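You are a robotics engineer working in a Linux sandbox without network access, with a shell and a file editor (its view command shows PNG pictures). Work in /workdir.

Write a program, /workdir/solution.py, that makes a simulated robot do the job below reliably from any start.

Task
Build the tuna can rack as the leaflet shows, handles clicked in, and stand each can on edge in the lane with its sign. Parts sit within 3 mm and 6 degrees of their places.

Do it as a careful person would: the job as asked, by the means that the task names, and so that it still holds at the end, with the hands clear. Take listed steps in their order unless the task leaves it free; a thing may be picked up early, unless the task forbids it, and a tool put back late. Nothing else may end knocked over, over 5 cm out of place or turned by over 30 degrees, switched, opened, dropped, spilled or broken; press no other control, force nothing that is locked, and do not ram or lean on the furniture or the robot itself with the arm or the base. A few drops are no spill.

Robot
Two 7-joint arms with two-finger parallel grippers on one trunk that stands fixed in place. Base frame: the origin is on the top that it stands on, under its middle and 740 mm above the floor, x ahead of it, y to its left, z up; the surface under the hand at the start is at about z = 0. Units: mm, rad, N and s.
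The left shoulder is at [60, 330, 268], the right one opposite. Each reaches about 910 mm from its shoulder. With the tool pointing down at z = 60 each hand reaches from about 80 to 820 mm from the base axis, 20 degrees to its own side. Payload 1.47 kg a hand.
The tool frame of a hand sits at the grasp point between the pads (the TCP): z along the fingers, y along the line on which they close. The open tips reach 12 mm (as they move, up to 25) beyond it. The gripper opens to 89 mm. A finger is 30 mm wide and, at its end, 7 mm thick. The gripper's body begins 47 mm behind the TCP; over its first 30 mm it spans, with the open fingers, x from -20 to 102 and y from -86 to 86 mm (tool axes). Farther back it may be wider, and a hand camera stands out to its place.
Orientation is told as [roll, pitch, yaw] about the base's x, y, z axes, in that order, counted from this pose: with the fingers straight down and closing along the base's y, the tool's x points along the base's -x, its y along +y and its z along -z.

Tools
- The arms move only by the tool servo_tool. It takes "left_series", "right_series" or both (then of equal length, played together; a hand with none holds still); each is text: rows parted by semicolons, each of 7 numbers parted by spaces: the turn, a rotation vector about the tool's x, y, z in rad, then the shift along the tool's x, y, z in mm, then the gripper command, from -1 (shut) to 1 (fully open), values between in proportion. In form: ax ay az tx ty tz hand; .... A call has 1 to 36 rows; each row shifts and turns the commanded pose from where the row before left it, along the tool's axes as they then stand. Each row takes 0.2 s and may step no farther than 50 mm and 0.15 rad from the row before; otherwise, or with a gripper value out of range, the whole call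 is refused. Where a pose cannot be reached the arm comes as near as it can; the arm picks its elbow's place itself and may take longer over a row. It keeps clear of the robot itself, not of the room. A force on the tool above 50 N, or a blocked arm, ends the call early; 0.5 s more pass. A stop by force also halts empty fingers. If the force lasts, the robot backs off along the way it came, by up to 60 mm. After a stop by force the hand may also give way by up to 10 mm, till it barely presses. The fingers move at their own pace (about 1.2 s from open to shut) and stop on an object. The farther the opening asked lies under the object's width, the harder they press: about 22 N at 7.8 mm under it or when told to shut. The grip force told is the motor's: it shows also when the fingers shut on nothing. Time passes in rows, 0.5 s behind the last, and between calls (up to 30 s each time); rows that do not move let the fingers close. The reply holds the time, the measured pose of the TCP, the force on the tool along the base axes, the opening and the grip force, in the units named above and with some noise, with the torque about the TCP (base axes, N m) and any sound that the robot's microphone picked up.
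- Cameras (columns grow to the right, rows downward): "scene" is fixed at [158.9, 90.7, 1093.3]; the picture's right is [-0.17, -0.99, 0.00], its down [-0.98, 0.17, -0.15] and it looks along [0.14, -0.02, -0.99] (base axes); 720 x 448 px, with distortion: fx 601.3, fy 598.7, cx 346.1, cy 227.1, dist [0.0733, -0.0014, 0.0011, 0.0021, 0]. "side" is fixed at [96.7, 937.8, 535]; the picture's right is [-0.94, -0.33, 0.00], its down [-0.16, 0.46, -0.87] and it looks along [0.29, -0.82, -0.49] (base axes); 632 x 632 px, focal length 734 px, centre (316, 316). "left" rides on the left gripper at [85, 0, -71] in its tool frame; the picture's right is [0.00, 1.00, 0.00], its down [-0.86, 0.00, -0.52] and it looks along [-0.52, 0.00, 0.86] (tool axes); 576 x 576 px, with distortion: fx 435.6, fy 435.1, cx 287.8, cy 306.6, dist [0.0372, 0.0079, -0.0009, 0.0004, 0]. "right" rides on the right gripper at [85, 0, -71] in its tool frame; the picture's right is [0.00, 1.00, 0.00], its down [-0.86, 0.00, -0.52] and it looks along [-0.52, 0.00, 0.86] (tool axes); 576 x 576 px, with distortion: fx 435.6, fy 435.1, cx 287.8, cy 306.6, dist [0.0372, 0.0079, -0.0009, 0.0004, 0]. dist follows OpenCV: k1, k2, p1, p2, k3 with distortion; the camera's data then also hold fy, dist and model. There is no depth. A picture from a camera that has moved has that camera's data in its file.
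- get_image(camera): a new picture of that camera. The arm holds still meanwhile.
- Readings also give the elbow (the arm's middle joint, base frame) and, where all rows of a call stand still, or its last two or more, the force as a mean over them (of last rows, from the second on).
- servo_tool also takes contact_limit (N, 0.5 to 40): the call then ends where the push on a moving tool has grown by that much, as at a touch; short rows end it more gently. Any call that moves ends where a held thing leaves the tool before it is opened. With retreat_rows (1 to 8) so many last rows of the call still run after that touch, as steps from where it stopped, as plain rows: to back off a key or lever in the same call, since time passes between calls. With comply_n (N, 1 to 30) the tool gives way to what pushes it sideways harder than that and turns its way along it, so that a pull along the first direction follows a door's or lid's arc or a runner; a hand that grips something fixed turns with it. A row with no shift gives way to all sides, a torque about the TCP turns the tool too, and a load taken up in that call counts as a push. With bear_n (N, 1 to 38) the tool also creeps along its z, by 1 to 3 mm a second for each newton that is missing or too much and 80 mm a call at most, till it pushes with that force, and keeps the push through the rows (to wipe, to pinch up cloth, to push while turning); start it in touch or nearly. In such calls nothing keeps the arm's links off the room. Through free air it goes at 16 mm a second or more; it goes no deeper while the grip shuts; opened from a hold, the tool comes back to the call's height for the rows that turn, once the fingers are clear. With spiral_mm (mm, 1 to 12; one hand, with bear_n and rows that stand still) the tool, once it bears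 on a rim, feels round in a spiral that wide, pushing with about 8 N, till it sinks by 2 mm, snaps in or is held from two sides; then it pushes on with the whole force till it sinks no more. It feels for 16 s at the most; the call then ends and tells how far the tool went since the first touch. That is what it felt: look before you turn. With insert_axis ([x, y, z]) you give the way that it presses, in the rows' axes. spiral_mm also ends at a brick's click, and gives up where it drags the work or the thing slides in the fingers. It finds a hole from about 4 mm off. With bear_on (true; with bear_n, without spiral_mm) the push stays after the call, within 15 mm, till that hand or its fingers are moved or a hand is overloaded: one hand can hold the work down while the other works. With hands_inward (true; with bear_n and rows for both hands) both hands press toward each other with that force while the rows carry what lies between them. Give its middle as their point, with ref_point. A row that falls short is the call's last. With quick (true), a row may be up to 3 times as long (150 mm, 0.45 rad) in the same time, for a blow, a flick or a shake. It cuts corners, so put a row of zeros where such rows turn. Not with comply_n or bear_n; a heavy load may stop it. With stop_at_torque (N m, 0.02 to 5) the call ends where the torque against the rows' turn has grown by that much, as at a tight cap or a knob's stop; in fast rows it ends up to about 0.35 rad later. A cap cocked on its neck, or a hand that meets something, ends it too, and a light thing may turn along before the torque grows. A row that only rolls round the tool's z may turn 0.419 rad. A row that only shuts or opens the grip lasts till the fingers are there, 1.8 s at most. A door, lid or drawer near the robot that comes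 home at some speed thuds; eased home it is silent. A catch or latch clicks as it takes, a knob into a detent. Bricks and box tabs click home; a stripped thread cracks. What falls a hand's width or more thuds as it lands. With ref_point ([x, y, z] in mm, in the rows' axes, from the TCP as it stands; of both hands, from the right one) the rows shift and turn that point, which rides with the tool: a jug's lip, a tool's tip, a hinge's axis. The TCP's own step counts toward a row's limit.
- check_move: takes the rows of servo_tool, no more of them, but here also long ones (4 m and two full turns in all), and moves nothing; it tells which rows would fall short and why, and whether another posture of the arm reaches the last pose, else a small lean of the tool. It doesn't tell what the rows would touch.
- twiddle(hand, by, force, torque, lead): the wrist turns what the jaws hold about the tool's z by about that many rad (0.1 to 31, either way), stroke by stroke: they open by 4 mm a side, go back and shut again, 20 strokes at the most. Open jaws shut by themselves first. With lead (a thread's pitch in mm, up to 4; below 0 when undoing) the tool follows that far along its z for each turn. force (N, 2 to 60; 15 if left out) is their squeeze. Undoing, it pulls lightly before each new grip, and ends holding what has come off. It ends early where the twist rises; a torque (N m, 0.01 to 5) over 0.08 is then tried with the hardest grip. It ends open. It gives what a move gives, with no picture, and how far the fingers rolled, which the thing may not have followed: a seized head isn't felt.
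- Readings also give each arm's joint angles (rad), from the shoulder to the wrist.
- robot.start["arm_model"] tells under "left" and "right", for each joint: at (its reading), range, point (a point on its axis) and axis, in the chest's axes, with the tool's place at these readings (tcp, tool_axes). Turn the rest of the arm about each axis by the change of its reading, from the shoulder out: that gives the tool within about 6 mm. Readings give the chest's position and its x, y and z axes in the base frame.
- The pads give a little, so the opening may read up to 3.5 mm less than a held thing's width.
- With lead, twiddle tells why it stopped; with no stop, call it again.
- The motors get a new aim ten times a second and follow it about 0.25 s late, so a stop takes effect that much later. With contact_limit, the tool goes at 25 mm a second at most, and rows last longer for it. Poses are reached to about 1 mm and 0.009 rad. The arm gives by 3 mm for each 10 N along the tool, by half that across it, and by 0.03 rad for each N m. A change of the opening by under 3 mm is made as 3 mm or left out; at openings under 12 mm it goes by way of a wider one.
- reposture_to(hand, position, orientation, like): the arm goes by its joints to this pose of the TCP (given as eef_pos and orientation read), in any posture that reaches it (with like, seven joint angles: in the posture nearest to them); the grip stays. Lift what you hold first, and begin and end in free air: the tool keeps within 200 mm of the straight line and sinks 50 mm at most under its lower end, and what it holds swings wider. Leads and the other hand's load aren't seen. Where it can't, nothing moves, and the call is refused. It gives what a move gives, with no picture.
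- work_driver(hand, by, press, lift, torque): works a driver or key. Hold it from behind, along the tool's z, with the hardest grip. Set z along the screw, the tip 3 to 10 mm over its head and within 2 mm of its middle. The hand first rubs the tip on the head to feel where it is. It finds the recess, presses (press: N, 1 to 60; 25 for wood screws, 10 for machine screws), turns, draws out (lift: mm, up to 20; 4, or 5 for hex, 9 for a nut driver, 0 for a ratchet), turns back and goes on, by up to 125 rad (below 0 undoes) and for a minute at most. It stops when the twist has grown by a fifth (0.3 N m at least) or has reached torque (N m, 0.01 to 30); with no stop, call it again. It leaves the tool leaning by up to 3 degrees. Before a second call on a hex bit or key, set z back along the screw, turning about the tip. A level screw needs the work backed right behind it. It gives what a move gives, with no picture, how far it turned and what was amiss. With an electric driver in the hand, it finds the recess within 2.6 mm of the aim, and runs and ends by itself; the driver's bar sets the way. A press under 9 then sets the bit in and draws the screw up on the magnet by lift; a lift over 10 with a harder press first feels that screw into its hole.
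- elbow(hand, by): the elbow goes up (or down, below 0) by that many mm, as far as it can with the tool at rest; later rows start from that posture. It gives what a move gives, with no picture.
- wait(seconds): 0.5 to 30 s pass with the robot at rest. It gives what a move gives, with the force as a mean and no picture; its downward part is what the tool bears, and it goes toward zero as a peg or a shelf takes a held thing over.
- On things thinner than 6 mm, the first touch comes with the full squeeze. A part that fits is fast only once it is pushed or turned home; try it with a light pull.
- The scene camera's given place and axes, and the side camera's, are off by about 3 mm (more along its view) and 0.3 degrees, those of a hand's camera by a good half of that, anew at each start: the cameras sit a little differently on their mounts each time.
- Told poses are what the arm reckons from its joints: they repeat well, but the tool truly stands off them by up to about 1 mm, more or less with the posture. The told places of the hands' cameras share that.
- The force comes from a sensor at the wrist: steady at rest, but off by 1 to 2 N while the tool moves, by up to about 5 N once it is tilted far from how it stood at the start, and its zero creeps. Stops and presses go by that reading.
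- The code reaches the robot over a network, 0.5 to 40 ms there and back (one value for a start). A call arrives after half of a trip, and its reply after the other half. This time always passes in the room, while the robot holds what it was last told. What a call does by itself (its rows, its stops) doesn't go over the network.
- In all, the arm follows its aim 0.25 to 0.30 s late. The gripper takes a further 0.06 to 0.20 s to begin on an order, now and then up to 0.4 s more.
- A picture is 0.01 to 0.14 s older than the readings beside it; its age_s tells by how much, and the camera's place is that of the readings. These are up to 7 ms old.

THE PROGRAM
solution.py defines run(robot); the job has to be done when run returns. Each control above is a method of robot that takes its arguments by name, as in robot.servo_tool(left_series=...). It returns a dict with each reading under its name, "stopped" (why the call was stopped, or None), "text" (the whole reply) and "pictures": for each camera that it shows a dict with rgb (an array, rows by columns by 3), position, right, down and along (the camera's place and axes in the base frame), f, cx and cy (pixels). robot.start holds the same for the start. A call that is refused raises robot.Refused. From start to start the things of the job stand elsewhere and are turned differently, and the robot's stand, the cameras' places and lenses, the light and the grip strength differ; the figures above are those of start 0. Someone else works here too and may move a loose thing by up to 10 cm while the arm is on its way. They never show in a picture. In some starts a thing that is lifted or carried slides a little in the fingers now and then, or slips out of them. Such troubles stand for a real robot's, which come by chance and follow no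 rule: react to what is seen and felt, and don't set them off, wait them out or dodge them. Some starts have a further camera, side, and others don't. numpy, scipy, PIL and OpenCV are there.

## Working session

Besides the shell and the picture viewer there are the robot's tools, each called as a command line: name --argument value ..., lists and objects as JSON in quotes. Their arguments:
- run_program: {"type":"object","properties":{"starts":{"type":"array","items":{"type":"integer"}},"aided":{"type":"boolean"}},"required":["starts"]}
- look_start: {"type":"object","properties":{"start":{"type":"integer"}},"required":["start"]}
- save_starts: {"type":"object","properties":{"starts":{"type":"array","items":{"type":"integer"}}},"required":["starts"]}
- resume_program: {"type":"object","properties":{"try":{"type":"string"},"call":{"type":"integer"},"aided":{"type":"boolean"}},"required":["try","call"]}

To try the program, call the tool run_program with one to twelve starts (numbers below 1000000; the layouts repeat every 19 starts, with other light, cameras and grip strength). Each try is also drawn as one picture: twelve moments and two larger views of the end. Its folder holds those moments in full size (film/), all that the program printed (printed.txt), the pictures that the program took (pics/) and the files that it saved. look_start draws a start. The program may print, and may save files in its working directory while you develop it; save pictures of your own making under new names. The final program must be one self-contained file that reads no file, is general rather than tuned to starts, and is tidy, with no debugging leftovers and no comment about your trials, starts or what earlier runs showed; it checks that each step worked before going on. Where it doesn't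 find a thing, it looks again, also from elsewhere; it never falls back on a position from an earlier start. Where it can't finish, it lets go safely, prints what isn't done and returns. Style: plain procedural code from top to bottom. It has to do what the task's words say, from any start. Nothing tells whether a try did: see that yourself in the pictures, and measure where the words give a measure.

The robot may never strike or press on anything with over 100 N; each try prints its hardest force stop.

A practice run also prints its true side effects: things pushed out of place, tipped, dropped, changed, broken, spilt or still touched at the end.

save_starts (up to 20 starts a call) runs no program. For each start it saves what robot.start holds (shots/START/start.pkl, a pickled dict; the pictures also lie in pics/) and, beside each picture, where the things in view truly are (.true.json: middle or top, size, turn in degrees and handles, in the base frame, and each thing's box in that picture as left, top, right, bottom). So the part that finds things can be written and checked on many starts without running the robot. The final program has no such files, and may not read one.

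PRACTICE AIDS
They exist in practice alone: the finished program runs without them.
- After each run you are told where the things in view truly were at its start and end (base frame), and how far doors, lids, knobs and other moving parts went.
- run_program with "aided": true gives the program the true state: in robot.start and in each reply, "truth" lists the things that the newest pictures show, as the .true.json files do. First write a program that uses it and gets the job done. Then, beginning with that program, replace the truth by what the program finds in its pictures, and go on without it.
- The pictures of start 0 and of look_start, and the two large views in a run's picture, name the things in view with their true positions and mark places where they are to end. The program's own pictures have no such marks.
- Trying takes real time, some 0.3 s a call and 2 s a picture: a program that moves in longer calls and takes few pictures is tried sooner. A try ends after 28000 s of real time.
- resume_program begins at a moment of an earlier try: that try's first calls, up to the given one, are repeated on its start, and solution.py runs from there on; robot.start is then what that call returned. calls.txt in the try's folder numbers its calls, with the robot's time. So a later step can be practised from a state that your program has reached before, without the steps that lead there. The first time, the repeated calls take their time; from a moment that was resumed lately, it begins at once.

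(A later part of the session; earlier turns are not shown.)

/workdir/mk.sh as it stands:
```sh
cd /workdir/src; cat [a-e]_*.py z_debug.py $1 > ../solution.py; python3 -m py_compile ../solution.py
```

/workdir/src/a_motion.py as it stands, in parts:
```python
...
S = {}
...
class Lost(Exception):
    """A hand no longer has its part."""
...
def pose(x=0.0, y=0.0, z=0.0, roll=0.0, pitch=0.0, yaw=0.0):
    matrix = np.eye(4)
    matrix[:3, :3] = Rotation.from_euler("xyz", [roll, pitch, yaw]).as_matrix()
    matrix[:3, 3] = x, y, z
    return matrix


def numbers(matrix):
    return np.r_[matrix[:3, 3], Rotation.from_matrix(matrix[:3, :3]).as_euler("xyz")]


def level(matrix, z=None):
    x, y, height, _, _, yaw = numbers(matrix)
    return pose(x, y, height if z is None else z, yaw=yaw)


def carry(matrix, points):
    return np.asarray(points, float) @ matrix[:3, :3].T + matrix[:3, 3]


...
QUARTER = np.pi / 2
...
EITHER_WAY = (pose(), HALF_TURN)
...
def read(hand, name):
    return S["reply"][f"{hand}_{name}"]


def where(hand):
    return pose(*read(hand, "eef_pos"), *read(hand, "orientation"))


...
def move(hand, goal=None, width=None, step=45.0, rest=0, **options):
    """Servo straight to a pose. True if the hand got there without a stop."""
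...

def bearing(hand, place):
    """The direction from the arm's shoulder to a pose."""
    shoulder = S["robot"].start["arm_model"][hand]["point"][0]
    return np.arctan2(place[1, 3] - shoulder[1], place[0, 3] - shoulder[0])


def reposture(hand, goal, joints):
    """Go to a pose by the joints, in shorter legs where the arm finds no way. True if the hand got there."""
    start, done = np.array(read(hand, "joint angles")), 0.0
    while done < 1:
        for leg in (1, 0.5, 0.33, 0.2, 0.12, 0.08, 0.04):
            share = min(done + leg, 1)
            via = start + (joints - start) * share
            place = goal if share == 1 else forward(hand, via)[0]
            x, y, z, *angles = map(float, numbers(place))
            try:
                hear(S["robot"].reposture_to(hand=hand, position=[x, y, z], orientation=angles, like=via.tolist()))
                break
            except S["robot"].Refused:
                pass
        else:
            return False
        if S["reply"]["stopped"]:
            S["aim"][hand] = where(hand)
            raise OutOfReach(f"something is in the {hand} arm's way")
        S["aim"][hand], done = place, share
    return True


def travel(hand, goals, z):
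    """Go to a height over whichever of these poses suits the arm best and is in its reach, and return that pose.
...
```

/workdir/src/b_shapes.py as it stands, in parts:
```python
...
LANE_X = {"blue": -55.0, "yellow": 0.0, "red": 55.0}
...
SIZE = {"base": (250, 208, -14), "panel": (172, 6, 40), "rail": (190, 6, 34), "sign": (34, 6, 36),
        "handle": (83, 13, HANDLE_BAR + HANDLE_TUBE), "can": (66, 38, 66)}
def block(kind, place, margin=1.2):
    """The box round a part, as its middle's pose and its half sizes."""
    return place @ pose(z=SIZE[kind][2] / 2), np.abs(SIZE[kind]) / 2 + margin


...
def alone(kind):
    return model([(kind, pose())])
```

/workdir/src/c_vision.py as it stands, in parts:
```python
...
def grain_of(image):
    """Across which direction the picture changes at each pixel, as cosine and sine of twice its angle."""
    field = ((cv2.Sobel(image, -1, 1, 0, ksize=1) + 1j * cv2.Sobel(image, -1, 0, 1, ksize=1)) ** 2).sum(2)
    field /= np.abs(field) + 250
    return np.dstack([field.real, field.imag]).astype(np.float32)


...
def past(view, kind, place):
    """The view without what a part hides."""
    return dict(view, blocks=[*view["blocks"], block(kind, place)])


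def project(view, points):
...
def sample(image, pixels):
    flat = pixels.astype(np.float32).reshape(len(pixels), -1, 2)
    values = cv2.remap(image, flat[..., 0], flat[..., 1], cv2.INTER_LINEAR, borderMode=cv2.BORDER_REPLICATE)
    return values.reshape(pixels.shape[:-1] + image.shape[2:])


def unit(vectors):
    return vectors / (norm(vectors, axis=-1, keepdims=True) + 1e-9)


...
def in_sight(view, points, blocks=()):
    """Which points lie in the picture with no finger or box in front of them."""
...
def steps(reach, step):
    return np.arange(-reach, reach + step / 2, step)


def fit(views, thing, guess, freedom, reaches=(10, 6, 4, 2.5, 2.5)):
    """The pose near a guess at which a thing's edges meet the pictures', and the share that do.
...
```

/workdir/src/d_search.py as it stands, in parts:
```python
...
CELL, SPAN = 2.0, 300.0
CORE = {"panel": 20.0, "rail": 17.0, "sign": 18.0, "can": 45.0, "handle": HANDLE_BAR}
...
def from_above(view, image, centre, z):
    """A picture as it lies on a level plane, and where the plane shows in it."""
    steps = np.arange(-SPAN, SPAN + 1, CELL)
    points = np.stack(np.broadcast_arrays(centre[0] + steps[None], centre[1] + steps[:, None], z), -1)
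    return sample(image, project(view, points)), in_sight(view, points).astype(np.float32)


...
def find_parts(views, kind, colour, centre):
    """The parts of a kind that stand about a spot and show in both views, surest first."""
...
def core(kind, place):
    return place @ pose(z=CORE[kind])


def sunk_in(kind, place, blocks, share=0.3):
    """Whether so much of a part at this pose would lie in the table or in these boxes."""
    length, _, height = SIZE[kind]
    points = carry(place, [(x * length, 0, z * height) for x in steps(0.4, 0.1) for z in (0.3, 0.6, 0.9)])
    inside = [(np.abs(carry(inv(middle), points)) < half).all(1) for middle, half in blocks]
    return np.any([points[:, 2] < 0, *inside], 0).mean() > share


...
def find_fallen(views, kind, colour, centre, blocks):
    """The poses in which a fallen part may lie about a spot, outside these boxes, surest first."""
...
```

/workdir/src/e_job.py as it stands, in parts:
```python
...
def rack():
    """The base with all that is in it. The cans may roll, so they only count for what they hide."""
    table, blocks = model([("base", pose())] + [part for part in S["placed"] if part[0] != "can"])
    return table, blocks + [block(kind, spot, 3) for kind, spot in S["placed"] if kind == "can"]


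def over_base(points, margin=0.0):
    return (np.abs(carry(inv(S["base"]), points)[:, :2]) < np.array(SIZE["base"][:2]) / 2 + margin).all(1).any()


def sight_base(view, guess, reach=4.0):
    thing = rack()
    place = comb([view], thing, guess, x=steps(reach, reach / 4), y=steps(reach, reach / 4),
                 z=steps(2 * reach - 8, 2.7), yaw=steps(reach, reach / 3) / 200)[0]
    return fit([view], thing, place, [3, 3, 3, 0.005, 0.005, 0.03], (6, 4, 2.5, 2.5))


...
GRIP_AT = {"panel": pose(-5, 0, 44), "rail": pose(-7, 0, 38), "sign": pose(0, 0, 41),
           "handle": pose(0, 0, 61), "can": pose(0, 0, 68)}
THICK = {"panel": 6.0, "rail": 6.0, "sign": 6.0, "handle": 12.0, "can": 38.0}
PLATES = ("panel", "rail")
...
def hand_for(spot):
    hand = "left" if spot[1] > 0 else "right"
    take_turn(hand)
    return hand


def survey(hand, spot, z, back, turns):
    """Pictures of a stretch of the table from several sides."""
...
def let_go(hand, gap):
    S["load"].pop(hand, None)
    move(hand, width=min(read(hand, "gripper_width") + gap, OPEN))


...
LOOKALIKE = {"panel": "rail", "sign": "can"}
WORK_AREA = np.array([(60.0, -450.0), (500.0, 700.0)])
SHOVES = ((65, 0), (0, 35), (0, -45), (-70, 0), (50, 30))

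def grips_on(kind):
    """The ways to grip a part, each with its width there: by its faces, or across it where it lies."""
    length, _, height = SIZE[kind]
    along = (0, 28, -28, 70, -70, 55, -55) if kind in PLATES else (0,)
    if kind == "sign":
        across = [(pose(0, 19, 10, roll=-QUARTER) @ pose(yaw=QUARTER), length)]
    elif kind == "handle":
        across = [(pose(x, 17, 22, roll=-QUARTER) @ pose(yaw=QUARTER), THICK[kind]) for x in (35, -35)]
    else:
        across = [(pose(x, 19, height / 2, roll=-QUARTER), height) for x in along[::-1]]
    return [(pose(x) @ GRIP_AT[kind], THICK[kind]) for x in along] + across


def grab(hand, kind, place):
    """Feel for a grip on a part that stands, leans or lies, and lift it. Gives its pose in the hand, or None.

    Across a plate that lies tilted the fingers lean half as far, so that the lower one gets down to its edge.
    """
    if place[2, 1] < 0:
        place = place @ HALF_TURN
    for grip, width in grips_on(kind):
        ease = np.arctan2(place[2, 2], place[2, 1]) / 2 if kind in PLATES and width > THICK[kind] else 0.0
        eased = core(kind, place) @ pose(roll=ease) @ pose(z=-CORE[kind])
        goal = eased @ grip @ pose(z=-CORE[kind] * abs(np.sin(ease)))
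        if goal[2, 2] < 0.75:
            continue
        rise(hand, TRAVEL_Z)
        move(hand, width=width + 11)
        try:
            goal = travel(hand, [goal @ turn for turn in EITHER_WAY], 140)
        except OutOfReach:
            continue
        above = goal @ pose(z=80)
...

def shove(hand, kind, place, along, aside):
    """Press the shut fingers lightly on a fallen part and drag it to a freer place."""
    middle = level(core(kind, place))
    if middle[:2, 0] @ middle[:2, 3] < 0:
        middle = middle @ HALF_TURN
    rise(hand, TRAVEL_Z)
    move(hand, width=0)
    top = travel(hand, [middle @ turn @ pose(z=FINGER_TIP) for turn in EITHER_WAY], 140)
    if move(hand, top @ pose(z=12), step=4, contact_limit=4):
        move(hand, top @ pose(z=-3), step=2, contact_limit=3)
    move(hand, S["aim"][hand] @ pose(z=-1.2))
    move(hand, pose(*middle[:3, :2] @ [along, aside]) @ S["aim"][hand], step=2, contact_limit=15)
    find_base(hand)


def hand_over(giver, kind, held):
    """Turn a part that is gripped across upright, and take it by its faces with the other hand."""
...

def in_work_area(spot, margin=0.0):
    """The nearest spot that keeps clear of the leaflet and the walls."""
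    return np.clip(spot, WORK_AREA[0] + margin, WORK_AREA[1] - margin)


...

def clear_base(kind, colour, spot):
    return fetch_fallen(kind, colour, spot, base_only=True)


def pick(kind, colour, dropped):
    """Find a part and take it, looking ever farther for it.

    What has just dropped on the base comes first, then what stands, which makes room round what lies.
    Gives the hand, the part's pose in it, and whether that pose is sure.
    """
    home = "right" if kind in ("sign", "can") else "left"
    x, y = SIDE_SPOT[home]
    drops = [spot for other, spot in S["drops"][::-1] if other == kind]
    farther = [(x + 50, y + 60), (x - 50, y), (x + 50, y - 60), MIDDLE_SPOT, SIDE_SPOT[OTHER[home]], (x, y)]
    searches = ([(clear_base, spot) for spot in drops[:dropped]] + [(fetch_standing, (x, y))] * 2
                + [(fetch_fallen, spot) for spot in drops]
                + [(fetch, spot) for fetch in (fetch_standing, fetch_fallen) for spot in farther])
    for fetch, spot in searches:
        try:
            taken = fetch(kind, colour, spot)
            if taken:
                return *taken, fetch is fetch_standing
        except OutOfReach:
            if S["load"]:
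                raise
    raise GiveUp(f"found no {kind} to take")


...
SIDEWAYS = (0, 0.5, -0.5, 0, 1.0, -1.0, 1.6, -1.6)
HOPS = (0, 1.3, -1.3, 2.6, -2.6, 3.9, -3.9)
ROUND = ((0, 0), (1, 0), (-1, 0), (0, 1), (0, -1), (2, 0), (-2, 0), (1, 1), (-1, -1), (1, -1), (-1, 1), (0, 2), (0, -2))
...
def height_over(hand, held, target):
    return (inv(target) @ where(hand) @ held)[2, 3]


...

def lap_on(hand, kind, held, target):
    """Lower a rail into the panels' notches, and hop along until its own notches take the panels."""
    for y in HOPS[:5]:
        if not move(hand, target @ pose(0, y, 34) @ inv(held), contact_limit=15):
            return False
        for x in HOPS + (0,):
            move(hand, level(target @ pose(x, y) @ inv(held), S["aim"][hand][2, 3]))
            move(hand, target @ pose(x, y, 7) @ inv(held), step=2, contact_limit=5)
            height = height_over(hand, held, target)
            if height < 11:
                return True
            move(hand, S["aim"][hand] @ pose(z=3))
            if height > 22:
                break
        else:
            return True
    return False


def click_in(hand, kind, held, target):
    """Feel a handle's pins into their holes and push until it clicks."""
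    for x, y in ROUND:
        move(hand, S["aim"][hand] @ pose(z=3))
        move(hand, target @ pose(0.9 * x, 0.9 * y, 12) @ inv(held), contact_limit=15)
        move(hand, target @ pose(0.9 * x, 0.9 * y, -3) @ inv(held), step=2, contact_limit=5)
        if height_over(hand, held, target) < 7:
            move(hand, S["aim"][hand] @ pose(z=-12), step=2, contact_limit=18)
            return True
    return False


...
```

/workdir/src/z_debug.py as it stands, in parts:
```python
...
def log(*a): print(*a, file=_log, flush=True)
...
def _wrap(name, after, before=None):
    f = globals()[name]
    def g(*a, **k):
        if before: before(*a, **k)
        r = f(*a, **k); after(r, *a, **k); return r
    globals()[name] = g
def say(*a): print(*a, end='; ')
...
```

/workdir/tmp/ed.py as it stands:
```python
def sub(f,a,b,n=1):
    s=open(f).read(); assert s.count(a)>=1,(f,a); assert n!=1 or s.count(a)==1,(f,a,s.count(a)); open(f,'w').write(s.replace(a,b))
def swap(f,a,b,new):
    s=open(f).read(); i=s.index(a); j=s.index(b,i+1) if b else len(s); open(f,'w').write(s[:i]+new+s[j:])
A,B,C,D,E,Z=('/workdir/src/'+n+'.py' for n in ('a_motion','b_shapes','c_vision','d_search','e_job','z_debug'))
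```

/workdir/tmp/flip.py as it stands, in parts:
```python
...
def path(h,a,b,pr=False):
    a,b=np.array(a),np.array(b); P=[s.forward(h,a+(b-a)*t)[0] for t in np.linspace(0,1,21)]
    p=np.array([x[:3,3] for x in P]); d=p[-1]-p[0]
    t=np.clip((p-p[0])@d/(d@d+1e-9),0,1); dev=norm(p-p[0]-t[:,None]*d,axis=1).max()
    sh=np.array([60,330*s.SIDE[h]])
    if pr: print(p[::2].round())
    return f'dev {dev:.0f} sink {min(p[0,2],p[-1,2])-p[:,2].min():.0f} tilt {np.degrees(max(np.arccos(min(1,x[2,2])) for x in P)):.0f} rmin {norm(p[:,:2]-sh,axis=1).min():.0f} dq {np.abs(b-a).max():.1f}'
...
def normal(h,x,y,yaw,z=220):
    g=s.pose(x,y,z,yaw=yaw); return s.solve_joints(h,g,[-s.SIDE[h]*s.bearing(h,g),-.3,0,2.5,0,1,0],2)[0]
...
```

View /workdir/tmp/m.png

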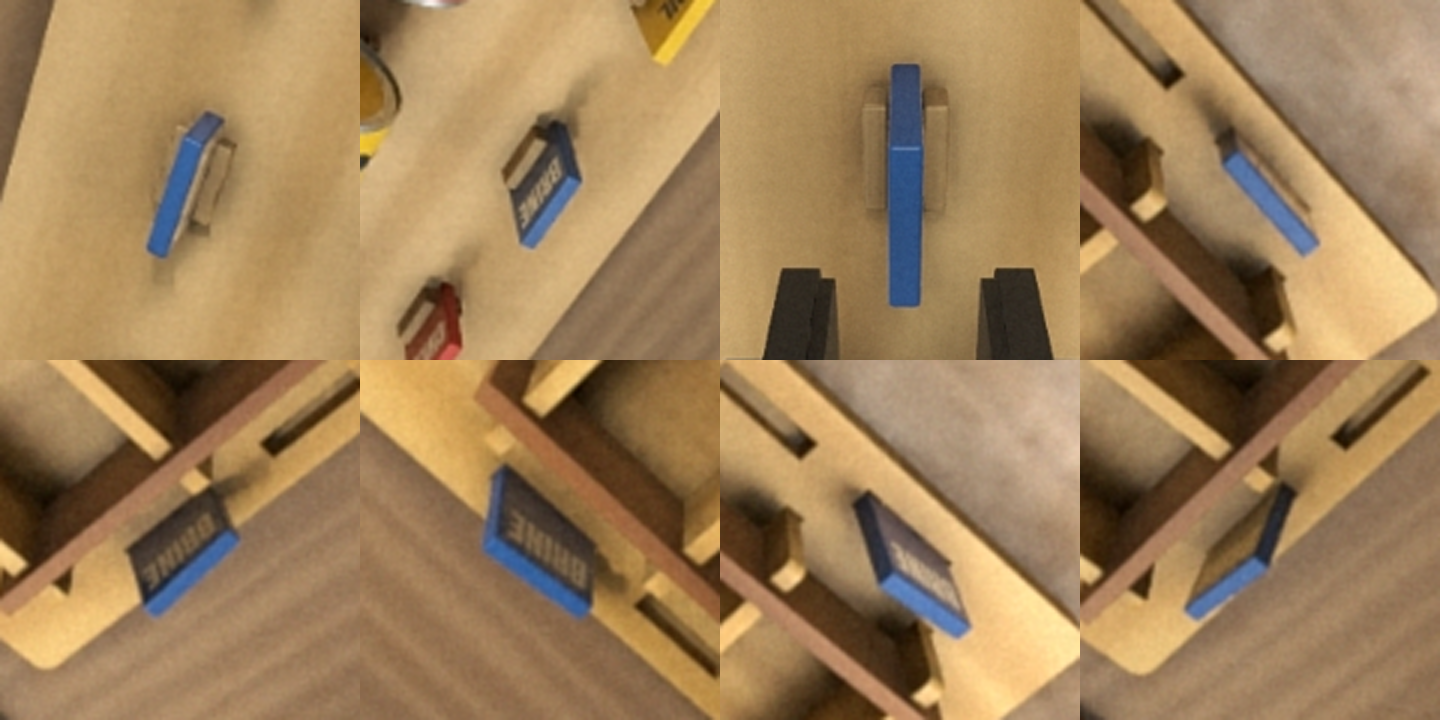

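```bash
cd /workdir; for s in 60 62 63 66; do echo == $s; f=runs/024_start$s/log.txt; n=$(grep -n "^PICK 8" $f | head -1 | cut -d: -f1); m=$(tail -n +$n $f | grep -n "^LOST" | head -1 | cut -d: -f1); k=$((n+m-1)); sed -n "$((k-9)),$((k))p" $f | sed 's/off \[[^]]*\] //; s/ T [^w]*w/ w/' | cut -c1-170; tail -n +$k $f | grep -E "fallen|grabbed|SHOVE|HAND|true|STATE" | head -8 | cut -c1-100; done
```

```text
== 60
   t1388.7 r rp [186.7 112.7 170.0 | 0 0 -1553] [1.068, 0.037, 0.225, 2.176, -0.01, 0.927, -0.288]  w 88.8 
   t1390.0 r [187.0 112.9 105.0 | 2 3 -1553] F 0.6 -0.7 0.6 w 88.8 0.1   
  look v092 right put sign
  sight sign [185.7 113.5 13.9 | 0 0 -1554] moved [-0.8 -1.0 -0.0 | 0 0 -1] share 0.72 truth-est 1.5 1.3 -0.9 yaw 0.0 tilt 90
   t1391.6 r [185.5 113.9 84.8 | 0 1 -1553] F 0.7 -0.7 0.1 w 24.0 0.1   
   t1392.3 r [185.5 113.8 84.8 | 0 1 -1553] F 0.9 -0.7 0.0 w 24.0 0.1   
   t1394.1 r [185.4 113.5 55.6 | 0 0 -1553] F 1.0 -0.5 0.3 w 24.0 0.1 {'contact_limit': 6}  
   t1395.5 r [185.4 113.5 55.5 | 0 0 -1553] F 1.0 -0.3 0.5 w 6.0 21.9   
   t1396.5 r [185.3 113.2 75.2 | 0 2 -1555] F 0.8 -0.9 0.2 w 6.0 22.2   
LOST [185.3 113.2 75.2 | 0 2 -1555] None None
== 62
     true [220.0, -115.0, 28.0] -90.0 0
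 GRAB
   t774.7 r rp [219.7 -201.2 200.0 | 0 0 1597] [1.925, -0.668, -0.817, 2.524, 2.627, -1.161, -0.152]  w 88.9 
   t776.0 r [219.4 -201.3 139.9 | -0 -2 1600] F -0.1 0.2 0.5 w 88.9 0.0   
   t777.8 r [219.4 -201.3 139.8 | -0 -3 1600] F -0.2 0.2 0.5 w 16.8 0.1   
   t778.8 r [220.4 -200.2 130.4 | 5 16 1600] F 0.2 0.2 0.7 w 16.8 0.1 {'contact_limit': 5}  
   t782.5 r [219.8 -201.4 68.1 | 5 17 1600] F -0.2 0.1 0.8 w 16.8 0.0 {'contact_limit': 4}  
   t785.1 r [219.8 -201.1 49.9 | 5 16 1600] F -0.5 0.1 0.6 w 16.8 0.0 {'contact_limit': 3}  
   t786.2 r [220.2 -201.0 49.9 | 9 11 1600] F 1.1 0.2 0.5 w 5.9 21.5   
LOST [220.3 -200.6 91.2 | 11 9 1600] stopped in row 11 (right hand): the held thing left the tool; the commanded pose is now the measured one None
STATE 8 after call 494
  fallen sign [342.4 -430.1 61.1 | 1013 -26 -2722] core [ 336.4 -416.    70.6]
  fallen sign [328.0 -458.3 24.7 | 1824 1049 -79] core [ 322.7 -475.4   22.4]
  fallen sign [427.6 -278.2 9.5 | 95 38 3132] core [ 427.  -276.5   27.4]
     true [221.0, -198.0, 28.0] -90.0 0
     true [220.0, -285.0, 28.0] -90.0 0
     true [220.0, -115.0, 28.0] -90.0 0
  fallen sign [428.3 -279.1 7.7 | 93 38 3135] core [ 427.7 -277.4   25.6]
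== 63
 REGRIP
   t1455.7 r [376.7 198.0 51.0 | -3 -2 3065] F 1.0 -1.1 0.2 w 12.7 0.1   {'hardest press of base, trunk or arm so far': '49 N', 'stops so far': '6, the hardest at 66 N'}
   t1457.2 r [376.3 197.6 86.6 | -3 -2 3065] F 1.1 -0.7 -0.3 w 12.7 0.0   {'hardest press of base, trunk or arm so far': '49 N', 'stops so far': '6, the hardest at 66 N'}
   t1458.3 r [376.8 197.6 170.5 | -5 -2 3065] F 1.0 -0.8 0.2 w 12.7 0.0   {'hardest press of base, trunk or arm so far': '49 N', 'stops so far': '6, the hardest at 66 N'}
   t1460.1 r [376.4 197.8 170.2 | 2 0 3065] F 1.2 -0.9 0.0 w 88.8 0.1   {'hardest press of base, trunk or arm so far': '49 N', 'stops so far': '6, the hardest at 66 N'}
   t1460.9 r rp [376.6 197.8 170.0 | 0 0 3064] [1.016, 0.545, 0.021, 1.463, -0.012, 1.138, 1.115]  w 88.8 {'hardest press of base, trunk or arm so far': '49 N', 'stops so
   t1462.2 r [376.4 198.1 105.2 | 2 0 3065] F 0.9 -0.9 0.1 w 88.8 0.0   {'hardest press of base, trunk or arm so far': '49 N', 'stops so far': '6, the hardest at 66 N'}
  look v094 right put sign
  sight sign [378.4 197.7 14.2 | -0 0 3055] moved [-1.8 -0.0 -0.0 | -0 0 -10] share 0.40 truth-est 2.4 -0.1 -14.2 yaw 1.0 tilt 0
LOST [376.4 198.1 105.2 | 2 0 3065] None None
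STATE 8 after call 814
  fallen sign [396.5 188.0 24.1 | 1880 1106 -1403] core [378.8 190.   21.6]
     true [376.0, 198.0, 18.0] -4.0 0
     true [216.0, -287.0, 28.0] -91.0 0
     true [218.0, -117.0, 28.0] -91.0 0
  grabbed False
 SHOVE (65, 0)
  fallen sign [503.3 5.1 24.7 | 476 1 1572] core [511.5   5.2  40.7]
== 66
   t1277.8 r [255.6 -47.9 51.8 | 5 0 -1744] F 2.9 -0.5 0.0 w 5.9 27.0   
   t1278.7 r [254.3 -47.9 71.4 | 0 0 -1742] F -0.3 0.5 -0.3 w 5.9 27.2   
   t1280.1 r [254.5 -48.2 169.8 | 0 0 -1743] F -0.4 0.3 -0.2 w 5.9 27.2   
   t1281.5 r rp [251.5 95.5 170.0 | 0 0 -1565] [1.005, 0.056, 0.145, 2.152, -0.012, 0.934, -0.422]  w 5.9 
   t1282.8 r [251.4 95.3 123.6 | 2 0 -1564] F -0.6 0.2 -0.3 w 5.9 27.3   
  look v098 right put sign
  held sign [1.3 0.9 -41.8 | -0 0 -1] moved [1.2 0.9 -0.0 | -0 0 -1] share 0.59 truth-est -1.0 -0.3 1.2 yaw -0.3 tilt 0
  base [341.2 150.9 14.1 | -11 1 -1567] moved [0.0 0.0 0.0 | -11 1 -2] share 0.64 truth-est -0.1 -0.1 -0.1 yaw -0.2 tilt 0
   t1283.8 r [241.7 96.2 123.5 | 2 0 -1564] F -0.3 0.5 -0.3 w 5.9 27.0   
LOST [241.7 96.3 86.1 | 2 -2 -1564] stopped in row 2 (right hand): the held thing left the tool; the commanded pose is now the measured one None
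STATE 10 after call 775
  fallen sign [245.7 113.9 26.4 | 1654 1237 85] core [245.8  95.9  25.9]
     true [251.0, 206.0, 23.0] -90.0 0
     true [251.0, 151.0, 23.0] 90.0 0
     true [243.0, 98.0, 32.0] -90.0 0
  grabbed False
 SHOVE (65, 0)
  fallen sign [413.5 198.0 38.4 | 1549 1069 1738] core [431.2 201.3  38.6]
```

```bash
cd /workdir; cat > tmp/lib.py <<'E'
import os,sys,glob,pickle
_src='/workdir/src/'
exec(''.join(open(f).read() for f in sorted(glob.glob(_src+'[a-e]_*.py'))))
np.set_printoptions(suppress=True,linewidth=200,precision=2)
def load(run,i):
    b='/workdir/runs/%s/v%03d'%(run,i); v=pickle.load(open(b+'.pkl','rb')); rgb=cv2.imread(b+'.png')[...,::-1]
    im=cv2.GaussianBlur(rgb.astype(np.float32),(0,0),0.7)
    return dict(v,rgb=rgb,image=im,grain=cv2.GaussianBlur(grain_of(im),(0,0),0.6))
def f6(m): v=numbers(m); return '[%.1f %.1f %.1f | %.0f %.0f %.0f]'%(*v[:3],*np.degrees(v[3:]))
E
python3 - <<'E'
exec(open('/workdir/tmp/lib.py').read())
import re
rows=[]
for run in ('029_start104','029_start101'):
    L=open(f'/workdir/runs/{run}/log.txt').read()
    ids=[int(x) for x in re.findall(r'look v(\d+) right pick sign',L)][:2]
    vs=[load(run,i) for i in ids]; row=[]
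    for c in LANE_X:
        p=find_parts(vs,'sign',c,(330,-200))[0]
        for v in vs:
            y=3*np.sign(carry(inv(p),v['camera'][:3,3])[1])
            X,Z=np.meshgrid(np.arange(-20,20,.2),np.arange(39,-3,-.2))
            row.append(sample(v['rgb'].astype(np.float32),project(v,carry(p,np.stack([X,X*0+y,Z],-1)))))
    rows.append(np.hstack(row))
cv2.imwrite('/workdir/tmp/m.png',np.vstack(rows)[...,::-1])
E
grep -l "look v.* right front" runs/027_*/log.txt | head -3
```

```text
runs/027_start0/log.txt
runs/027_start1/log.txt
runs/027_start10/log.txt[ WARN:0@2.951] global loadsave.cpp:1063 imwrite_ Unsupported depth image for selected encoder is fallbacked to CV_8U.
```

View /workdir/tmp/m.png

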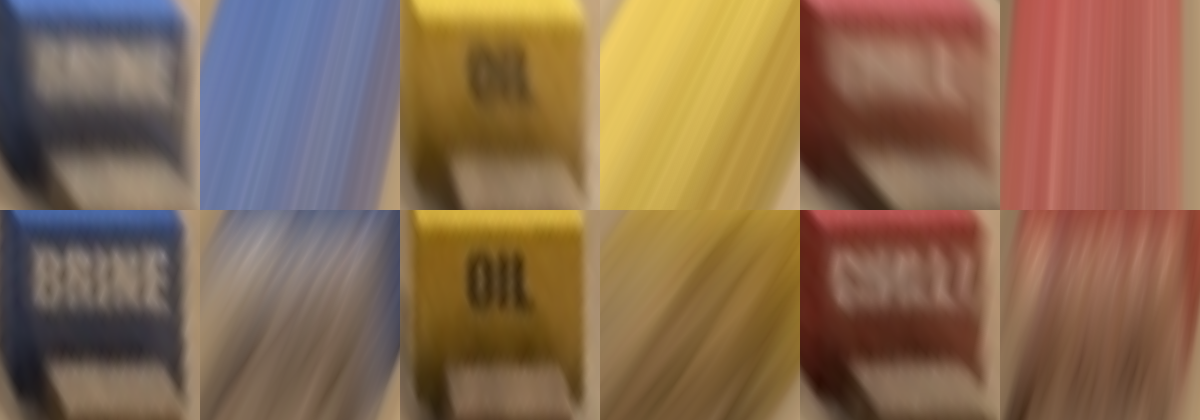

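```bash
cd /workdir; cat > tmp/e2.py <<'E'
import sys; sys.path.insert(0,'/workdir/tmp')
from ed import *
# rail
swap(E,'def lap_on','def click_in','''def lap_on(hand, kind, held, target):
    """Lower a rail into the panels' notches a little aside, then hop along until its own notches take the panels."""
    def dip(x, y, start):
        if move(hand, target @ pose(x, y, start) @ inv(held), contact_limit=15):
            move(hand, target @ pose(x, y, 7) @ inv(held), step=2, contact_limit=5)
        height = height_over(hand, held, target)
        if height > 11:
            move(hand, S["aim"][hand] @ pose(z=3))
        return height

    for y in HOPS[:7]:
        if dip(4.5, 1.5 * y, 34) < 22:
            return any(dip(x, 1.5 * y, 17) < 11 for x in HOPS + HOPS)
    return False


''')
sub(E,'HOPS = (0, 1.3, -1.3, 2.6, -2.6, 3.9, -3.9)','HOPS = (0, 0.7, -0.7, 1.4, -1.4, 2.1, -2.1, 0, 2.8, -2.8, 3.5, -3.5)')
# signs
open(D,'a').write('''

def lettering(views, colour, place):
    """How clearly a sign at this pose shows its word in its upper half: light on blue and red, dark on yellow."""
    half, ink = (7, -1) if colour == "yellow" else (14, 1)
    x, z = np.mgrid[-14:15, 4:33].reshape(2, -1)
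    terms = np.c_[ink * ((np.abs(x) < half) & (np.abs(z - 25) < 6)), x, z, np.ones(len(x))]
    total, weight = 0.0, 0.1
    for view in views:
        facing = unit(carry(inv(core("sign", place)), view["camera"][:3, 3]))[1]
        points = carry(place, np.c_[x, np.full(len(x), np.copysign(3, facing)), z])
        seen = in_sight(view, points)
        if seen.mean() > 0.6:
            brightness = np.log(sample(view["image"], project(view, points))[:, :2].mean(1) + 10)
            total += facing ** 2 * np.linalg.lstsq(terms[seen], brightness[seen], rcond=None)[0][0]
            weight += facing ** 2
    return total / weight


def free_spot(views, centre, allowed):
    """The middle of the plainest patch of table or tray about a spot, among the spots allowed."""
    flats, seen = map(np.array, zip(*[from_above(view, view["image"], centre, 5) for view in views]))
    share = (seen / np.maximum(seen.sum(0), 1))[..., None]
    mean, square, hidden = (cv2.blur(np.float32(layer), (50, 50)) for layer in (
        (share * flats).sum(0), (share * flats ** 2).sum(0), seen.sum(0) == 0))
    spots = centre + np.stack(np.meshgrid(steps(SPAN, CELL), steps(SPAN, CELL)), -1)
    unrest = (square - mean ** 2).sum(2) + 1e5 * (hidden + ~allowed(spots))
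    return spots.reshape(-1, 2)[unrest.argmin()]
''')
swap(E,'def grips_on','def grab','''SIGN_TURNS = [core("sign", pose()) @ pose(pitch=QUARTER * i) @ pose(z=-CORE["sign"]) for i in range(4)]


def across_ends(x, depth, z):
    """The grip that comes at a part's face and shuts along its length."""
    return pose(x, depth, z, roll=-QUARTER) @ pose(yaw=QUARTER)


def grips_on(kind):
    """The ways to grip a part, each with its width there: by its faces, or across it where it lies."""
    length, _, height = SIZE[kind]
    along = (0, 28, -28, 70, -70, 55, -55) if kind in PLATES else (0,)
    if kind == "sign":
        across = [(across_ends(0, 19, 10), length)]
    elif kind == "handle":
        across = [(across_ends(x, 17, 22), THICK[kind]) for x in (35, -35)]
    else:
        across = [(pose(x, 19, height / 2, roll=-QUARTER), height) for x in along[::-1]]
    return [(pose(x) @ GRIP_AT[kind], THICK[kind]) for x in along] + across


''')
sub(E,'def grab(hand, kind, place):','def grab(hand, kind, place, grips):')
sub(E,'for grip, width in grips_on(kind):','for grip, width in grips:')
sub(E,'if goal[2, 2] < 0.75:','if goal[2, 2] < (0.7 if kind == "sign" else 0.75):')
swap(E,'def in_work_area','def clear_base','''def in_work_area(spots, margin=0.0):
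    """The nearest spots that keep clear of the leaflet and the walls."""
    return np.clip(spots, WORK_AREA[0] + margin, WORK_AREA[1] - margin)


def read_sign(hand, colour, guess):
    """Look at a fallen sign from close by. Gives its pose with the lettering at the top, or None."""
    views = past_rack(survey(hand, core("sign", guess)[:2, 3], 150, 0, (90, 180, 270)))
    seen, share = fit(views, alone("sign"), guess, [3, 3, 3, 0.1, 0.1, 0.1])
    place = max((seen @ turn for turn in SIGN_TURNS), key=lambda place: lettering(views, colour, place))
    return place if share > 0.4 and lettering(views, colour, place) > 0.04 else None


def lay_out(hand, place, spot):
    """Take a sign by any grip and lay it flat on a spot. True if there was a grip."""
    grips = [(turn @ GRIP_AT["sign"], THICK["sign"]) for turn in SIGN_TURNS[1:]]
    grips += [(turn @ across_ends(0, 19, CORE["sign"]), width) for turn, width in zip(SIGN_TURNS, (34, 36))]
    held = grab(hand, "sign", place, grips)
    if held is None:
        return False
    low = travel(hand, [pose(*spot, 20, yaw=QUARTER * i) for i in range(4)], 110)
    move(hand, low @ pose(roll=0.35 * (abs(held[2, 1]) < 0.5)), step=4, contact_limit=3)
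    let_go(hand, 16)
    move(hand, pose(z=40) @ S["aim"][hand], step=4)
    return True


def fetch_fallen(kind, colour, spot, base_only=False):
    """Take a part that has fallen about a spot. Gives hand and pose in it, or None."""
    for drag in SHOVES:
        hand, spot = hand_for(spot), in_work_area(spot, 80)
        spot = shoulder(hand) + (spot - shoulder(hand)) * max(1, 250 / norm(spot - shoulder(hand)))
        views = past_rack(survey(hand, spot, 280, 70, (90, 180, 270)))
        known = [(S["base"] @ middle, half) for middle, half in rack()[1]]
        if kind in LOOKALIKE:
            others = find_parts(views[::2], LOOKALIKE[kind], colour, spot)
            known += [block(LOOKALIKE[kind], place, 5) for place in others]
        built = [block(other, S["base"] @ place, 9) for other, place in S["placed"] if other == kind]
        line = [(x * SIZE[kind][0], 0, CORE[kind]) for x in steps(0.5, 0.1)]
        places = [place for place in find_fallen(views, kind, colour, spot, known)
                  if (in_work_area(place[:2, 3]) == place[:2, 3]).all() and not sunk_in(kind, place, built, 0.6)
                  and (not base_only or over_base(carry(place, line), 15))]
        if kind == "sign":
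            sightings = (read_sign(hand, colour, place) for place in places)
            places = next(([place] for place in sightings if place is not None), [])
        if not places:
            break
        S["surveys"].clear()
        for place in places:
            held = grab(hand, kind, place, grips_on(kind))
            if held is not None:
                return (hand, held) if held[2, 2] > 0.5 else hand_over(hand, kind, held)
        if kind == "can":
            break
        if kind == "sign":
            spot = free_spot(views, spot, lambda spots: (in_work_area(spots, 70) == spots).all(-1)
                             & (np.abs(norm(spots - shoulder(hand), axis=-1) - 420) < 180))
            if lay_out(hand, places[0], spot):
                continue
        shove(hand, kind, places[0], np.array(drag) / (3 if kind == "sign" else 1))
        spot = places[0][:2, 3]
    return None


''')
sub(E,'def shove(hand, kind, place, along, aside):','def shove(hand, kind, place, drag):')
sub(E,'middle[:3, :2] @ [along, aside]','middle[:3, :2] @ drag')
sub(E,'''def sight_base(''','''def past_rack(views):
    """The views without what the parts in the base hide."""
    for kind, spot in S["placed"]:
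        views = [past(view, kind, S["base"] @ spot) for view in views]
    return views


def sight_base(''')
swap(A,'def bearing','def reposture','''def shoulder(hand):
    return np.array(S["robot"].start["arm_model"][hand]["point"][0][:2])


def bearing(hand, place):
    """The direction from the arm's shoulder to a pose."""
    x, y = place[:2, 3] - shoulder(hand)
    return np.arctan2(y, x)


''')
sub(E,'''    searches = ([(clear_base, spot) for spot in drops[:dropped]] + [(fetch_standing, (x, y))] * 2
''','''    first = clear_base if kind != "sign" else fetch_fallen
    searches = ([(first, spot) for spot in drops[:dropped]] + [(fetch_standing, (x, y))] * 2
''')
open(Z,'a').write('''
_wrap('read_sign', lambda r, h, c, g: (log('  read', c, f6(g), '->', r is not None and f6(r), 'share %.2f' % D['fit'][1], 'marks', *['%.2f' % m for m in D['marks'][:4]], [(t['centre'], t['yaw'], t['tilt']) for t in D['now'] if 'sign' in t['name'] and norm(t['centre'] - core('sign', g)[:3, 3]) < 30]), say('r%d' % np.degrees(np.arccos(r[2, 2])) if r is not None else 'r-')), lambda *a: D.update(marks=[]))
_wrap('fit', lambda r, *a: D.update(fit=r))
_wrap('lettering', lambda r, *a: D['marks'].append(r))
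_wrap('lay_out', lambda r, h, p, s: (log('  laid', r, s), r and say('laid %d,%d' % tuple(s))), lambda *a: log(' LAY OUT'))
''')
E
python3 tmp/e2.py; cat > src/ex14.py <<'E'

_steps, _put = leaflet_steps, put
LAST, SEED, TIMES = 11, 1, 2
def leaflet_steps(): return _steps()[:LAST]
def put(hand, kind, held, sure, spot):
    if 'rng' not in D:
        st = S['robot'].start; D['rng'] = np.random.default_rng(int(abs(st['left_eef_pos'][0] * 1000 + st['right_eef_pos'][1] * 10)) + SEED)
        D['inject'] = [8, 9, 10] * TIMES
    rng = D['rng']
    if len(S['placed']) in D['inject']:
        D['inject'].remove(len(S['placed']))
        home = (S['base'] @ spot); at = where(hand)
        if at[2, 3] > 200: at = pose(215, -200, 60, yaw=QUARTER) if hand == 'right' else pose(250, 0, 60, yaw=QUARTER)
        f = rng.choice([0, rng.uniform(0.1, 0.9), 1], p=[.2, .4, .4]); z = 170 if 0 < f < 1 else rng.uniform(100, 170)
        goal = level(home, z); goal[:2, 3] += (1 - f) * (at - home)[:2, 3] + rng.normal(0, 3, 2)
        goal = goal @ pose(yaw=rng.uniform(-1, 1) * 0.3)
        goal = travel(hand, [goal @ t for t in EITHER_WAY], z)
        move(hand, goal @ pose(roll=rng.uniform(-.12, .12), pitch=rng.uniform(-.1, .1)))
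        S['load'].clear(); move(hand, width=THICK[kind] + 18)
        raise Lost(hand)
    _put(hand, kind, held, sure, spot)
E
sh mk.sh ex14.py; python3 - <<'E'
exec(open('/workdir/tmp/lib.py').read())
vs=[load('029_start107',i) for i in (38,39,40)]
g=pose(206.3,182.1,23.1,-.261,1.410,1.334)
p,s=fit(vs,alone('sign'),g,[3,3,3,.1,.1,.1]); print(f6(p),s,[round(lettering(vs,'blue',p@t),2) for t in SIGN_TURNS],[f6(p@t) for t in SIGN_TURNS])
sh=np.array([60,330.])
print(free_spot(vs,np.array([251.,166]),lambda spots:(in_work_area(spots,70)==spots).all(-1)&(np.abs(norm(spots-sh,axis=-1)-420)<180)))
E
```

```text
[205.9 182.1 22.9 | -13 80 78] 0.6366381291891013 [np.float64(0.06), np.float64(-0.11), np.float64(0.05), np.float64(0.21)] ['[205.9 182.1 22.9 | -13 80 78]', '[205.1 196.9 43.6 | -178 9 -89]', '[205.4 217.6 28.8 | -167 -80 -102]', '[206.3 202.8 8.1 | -2 -9 91]']
[131.  38.]
```

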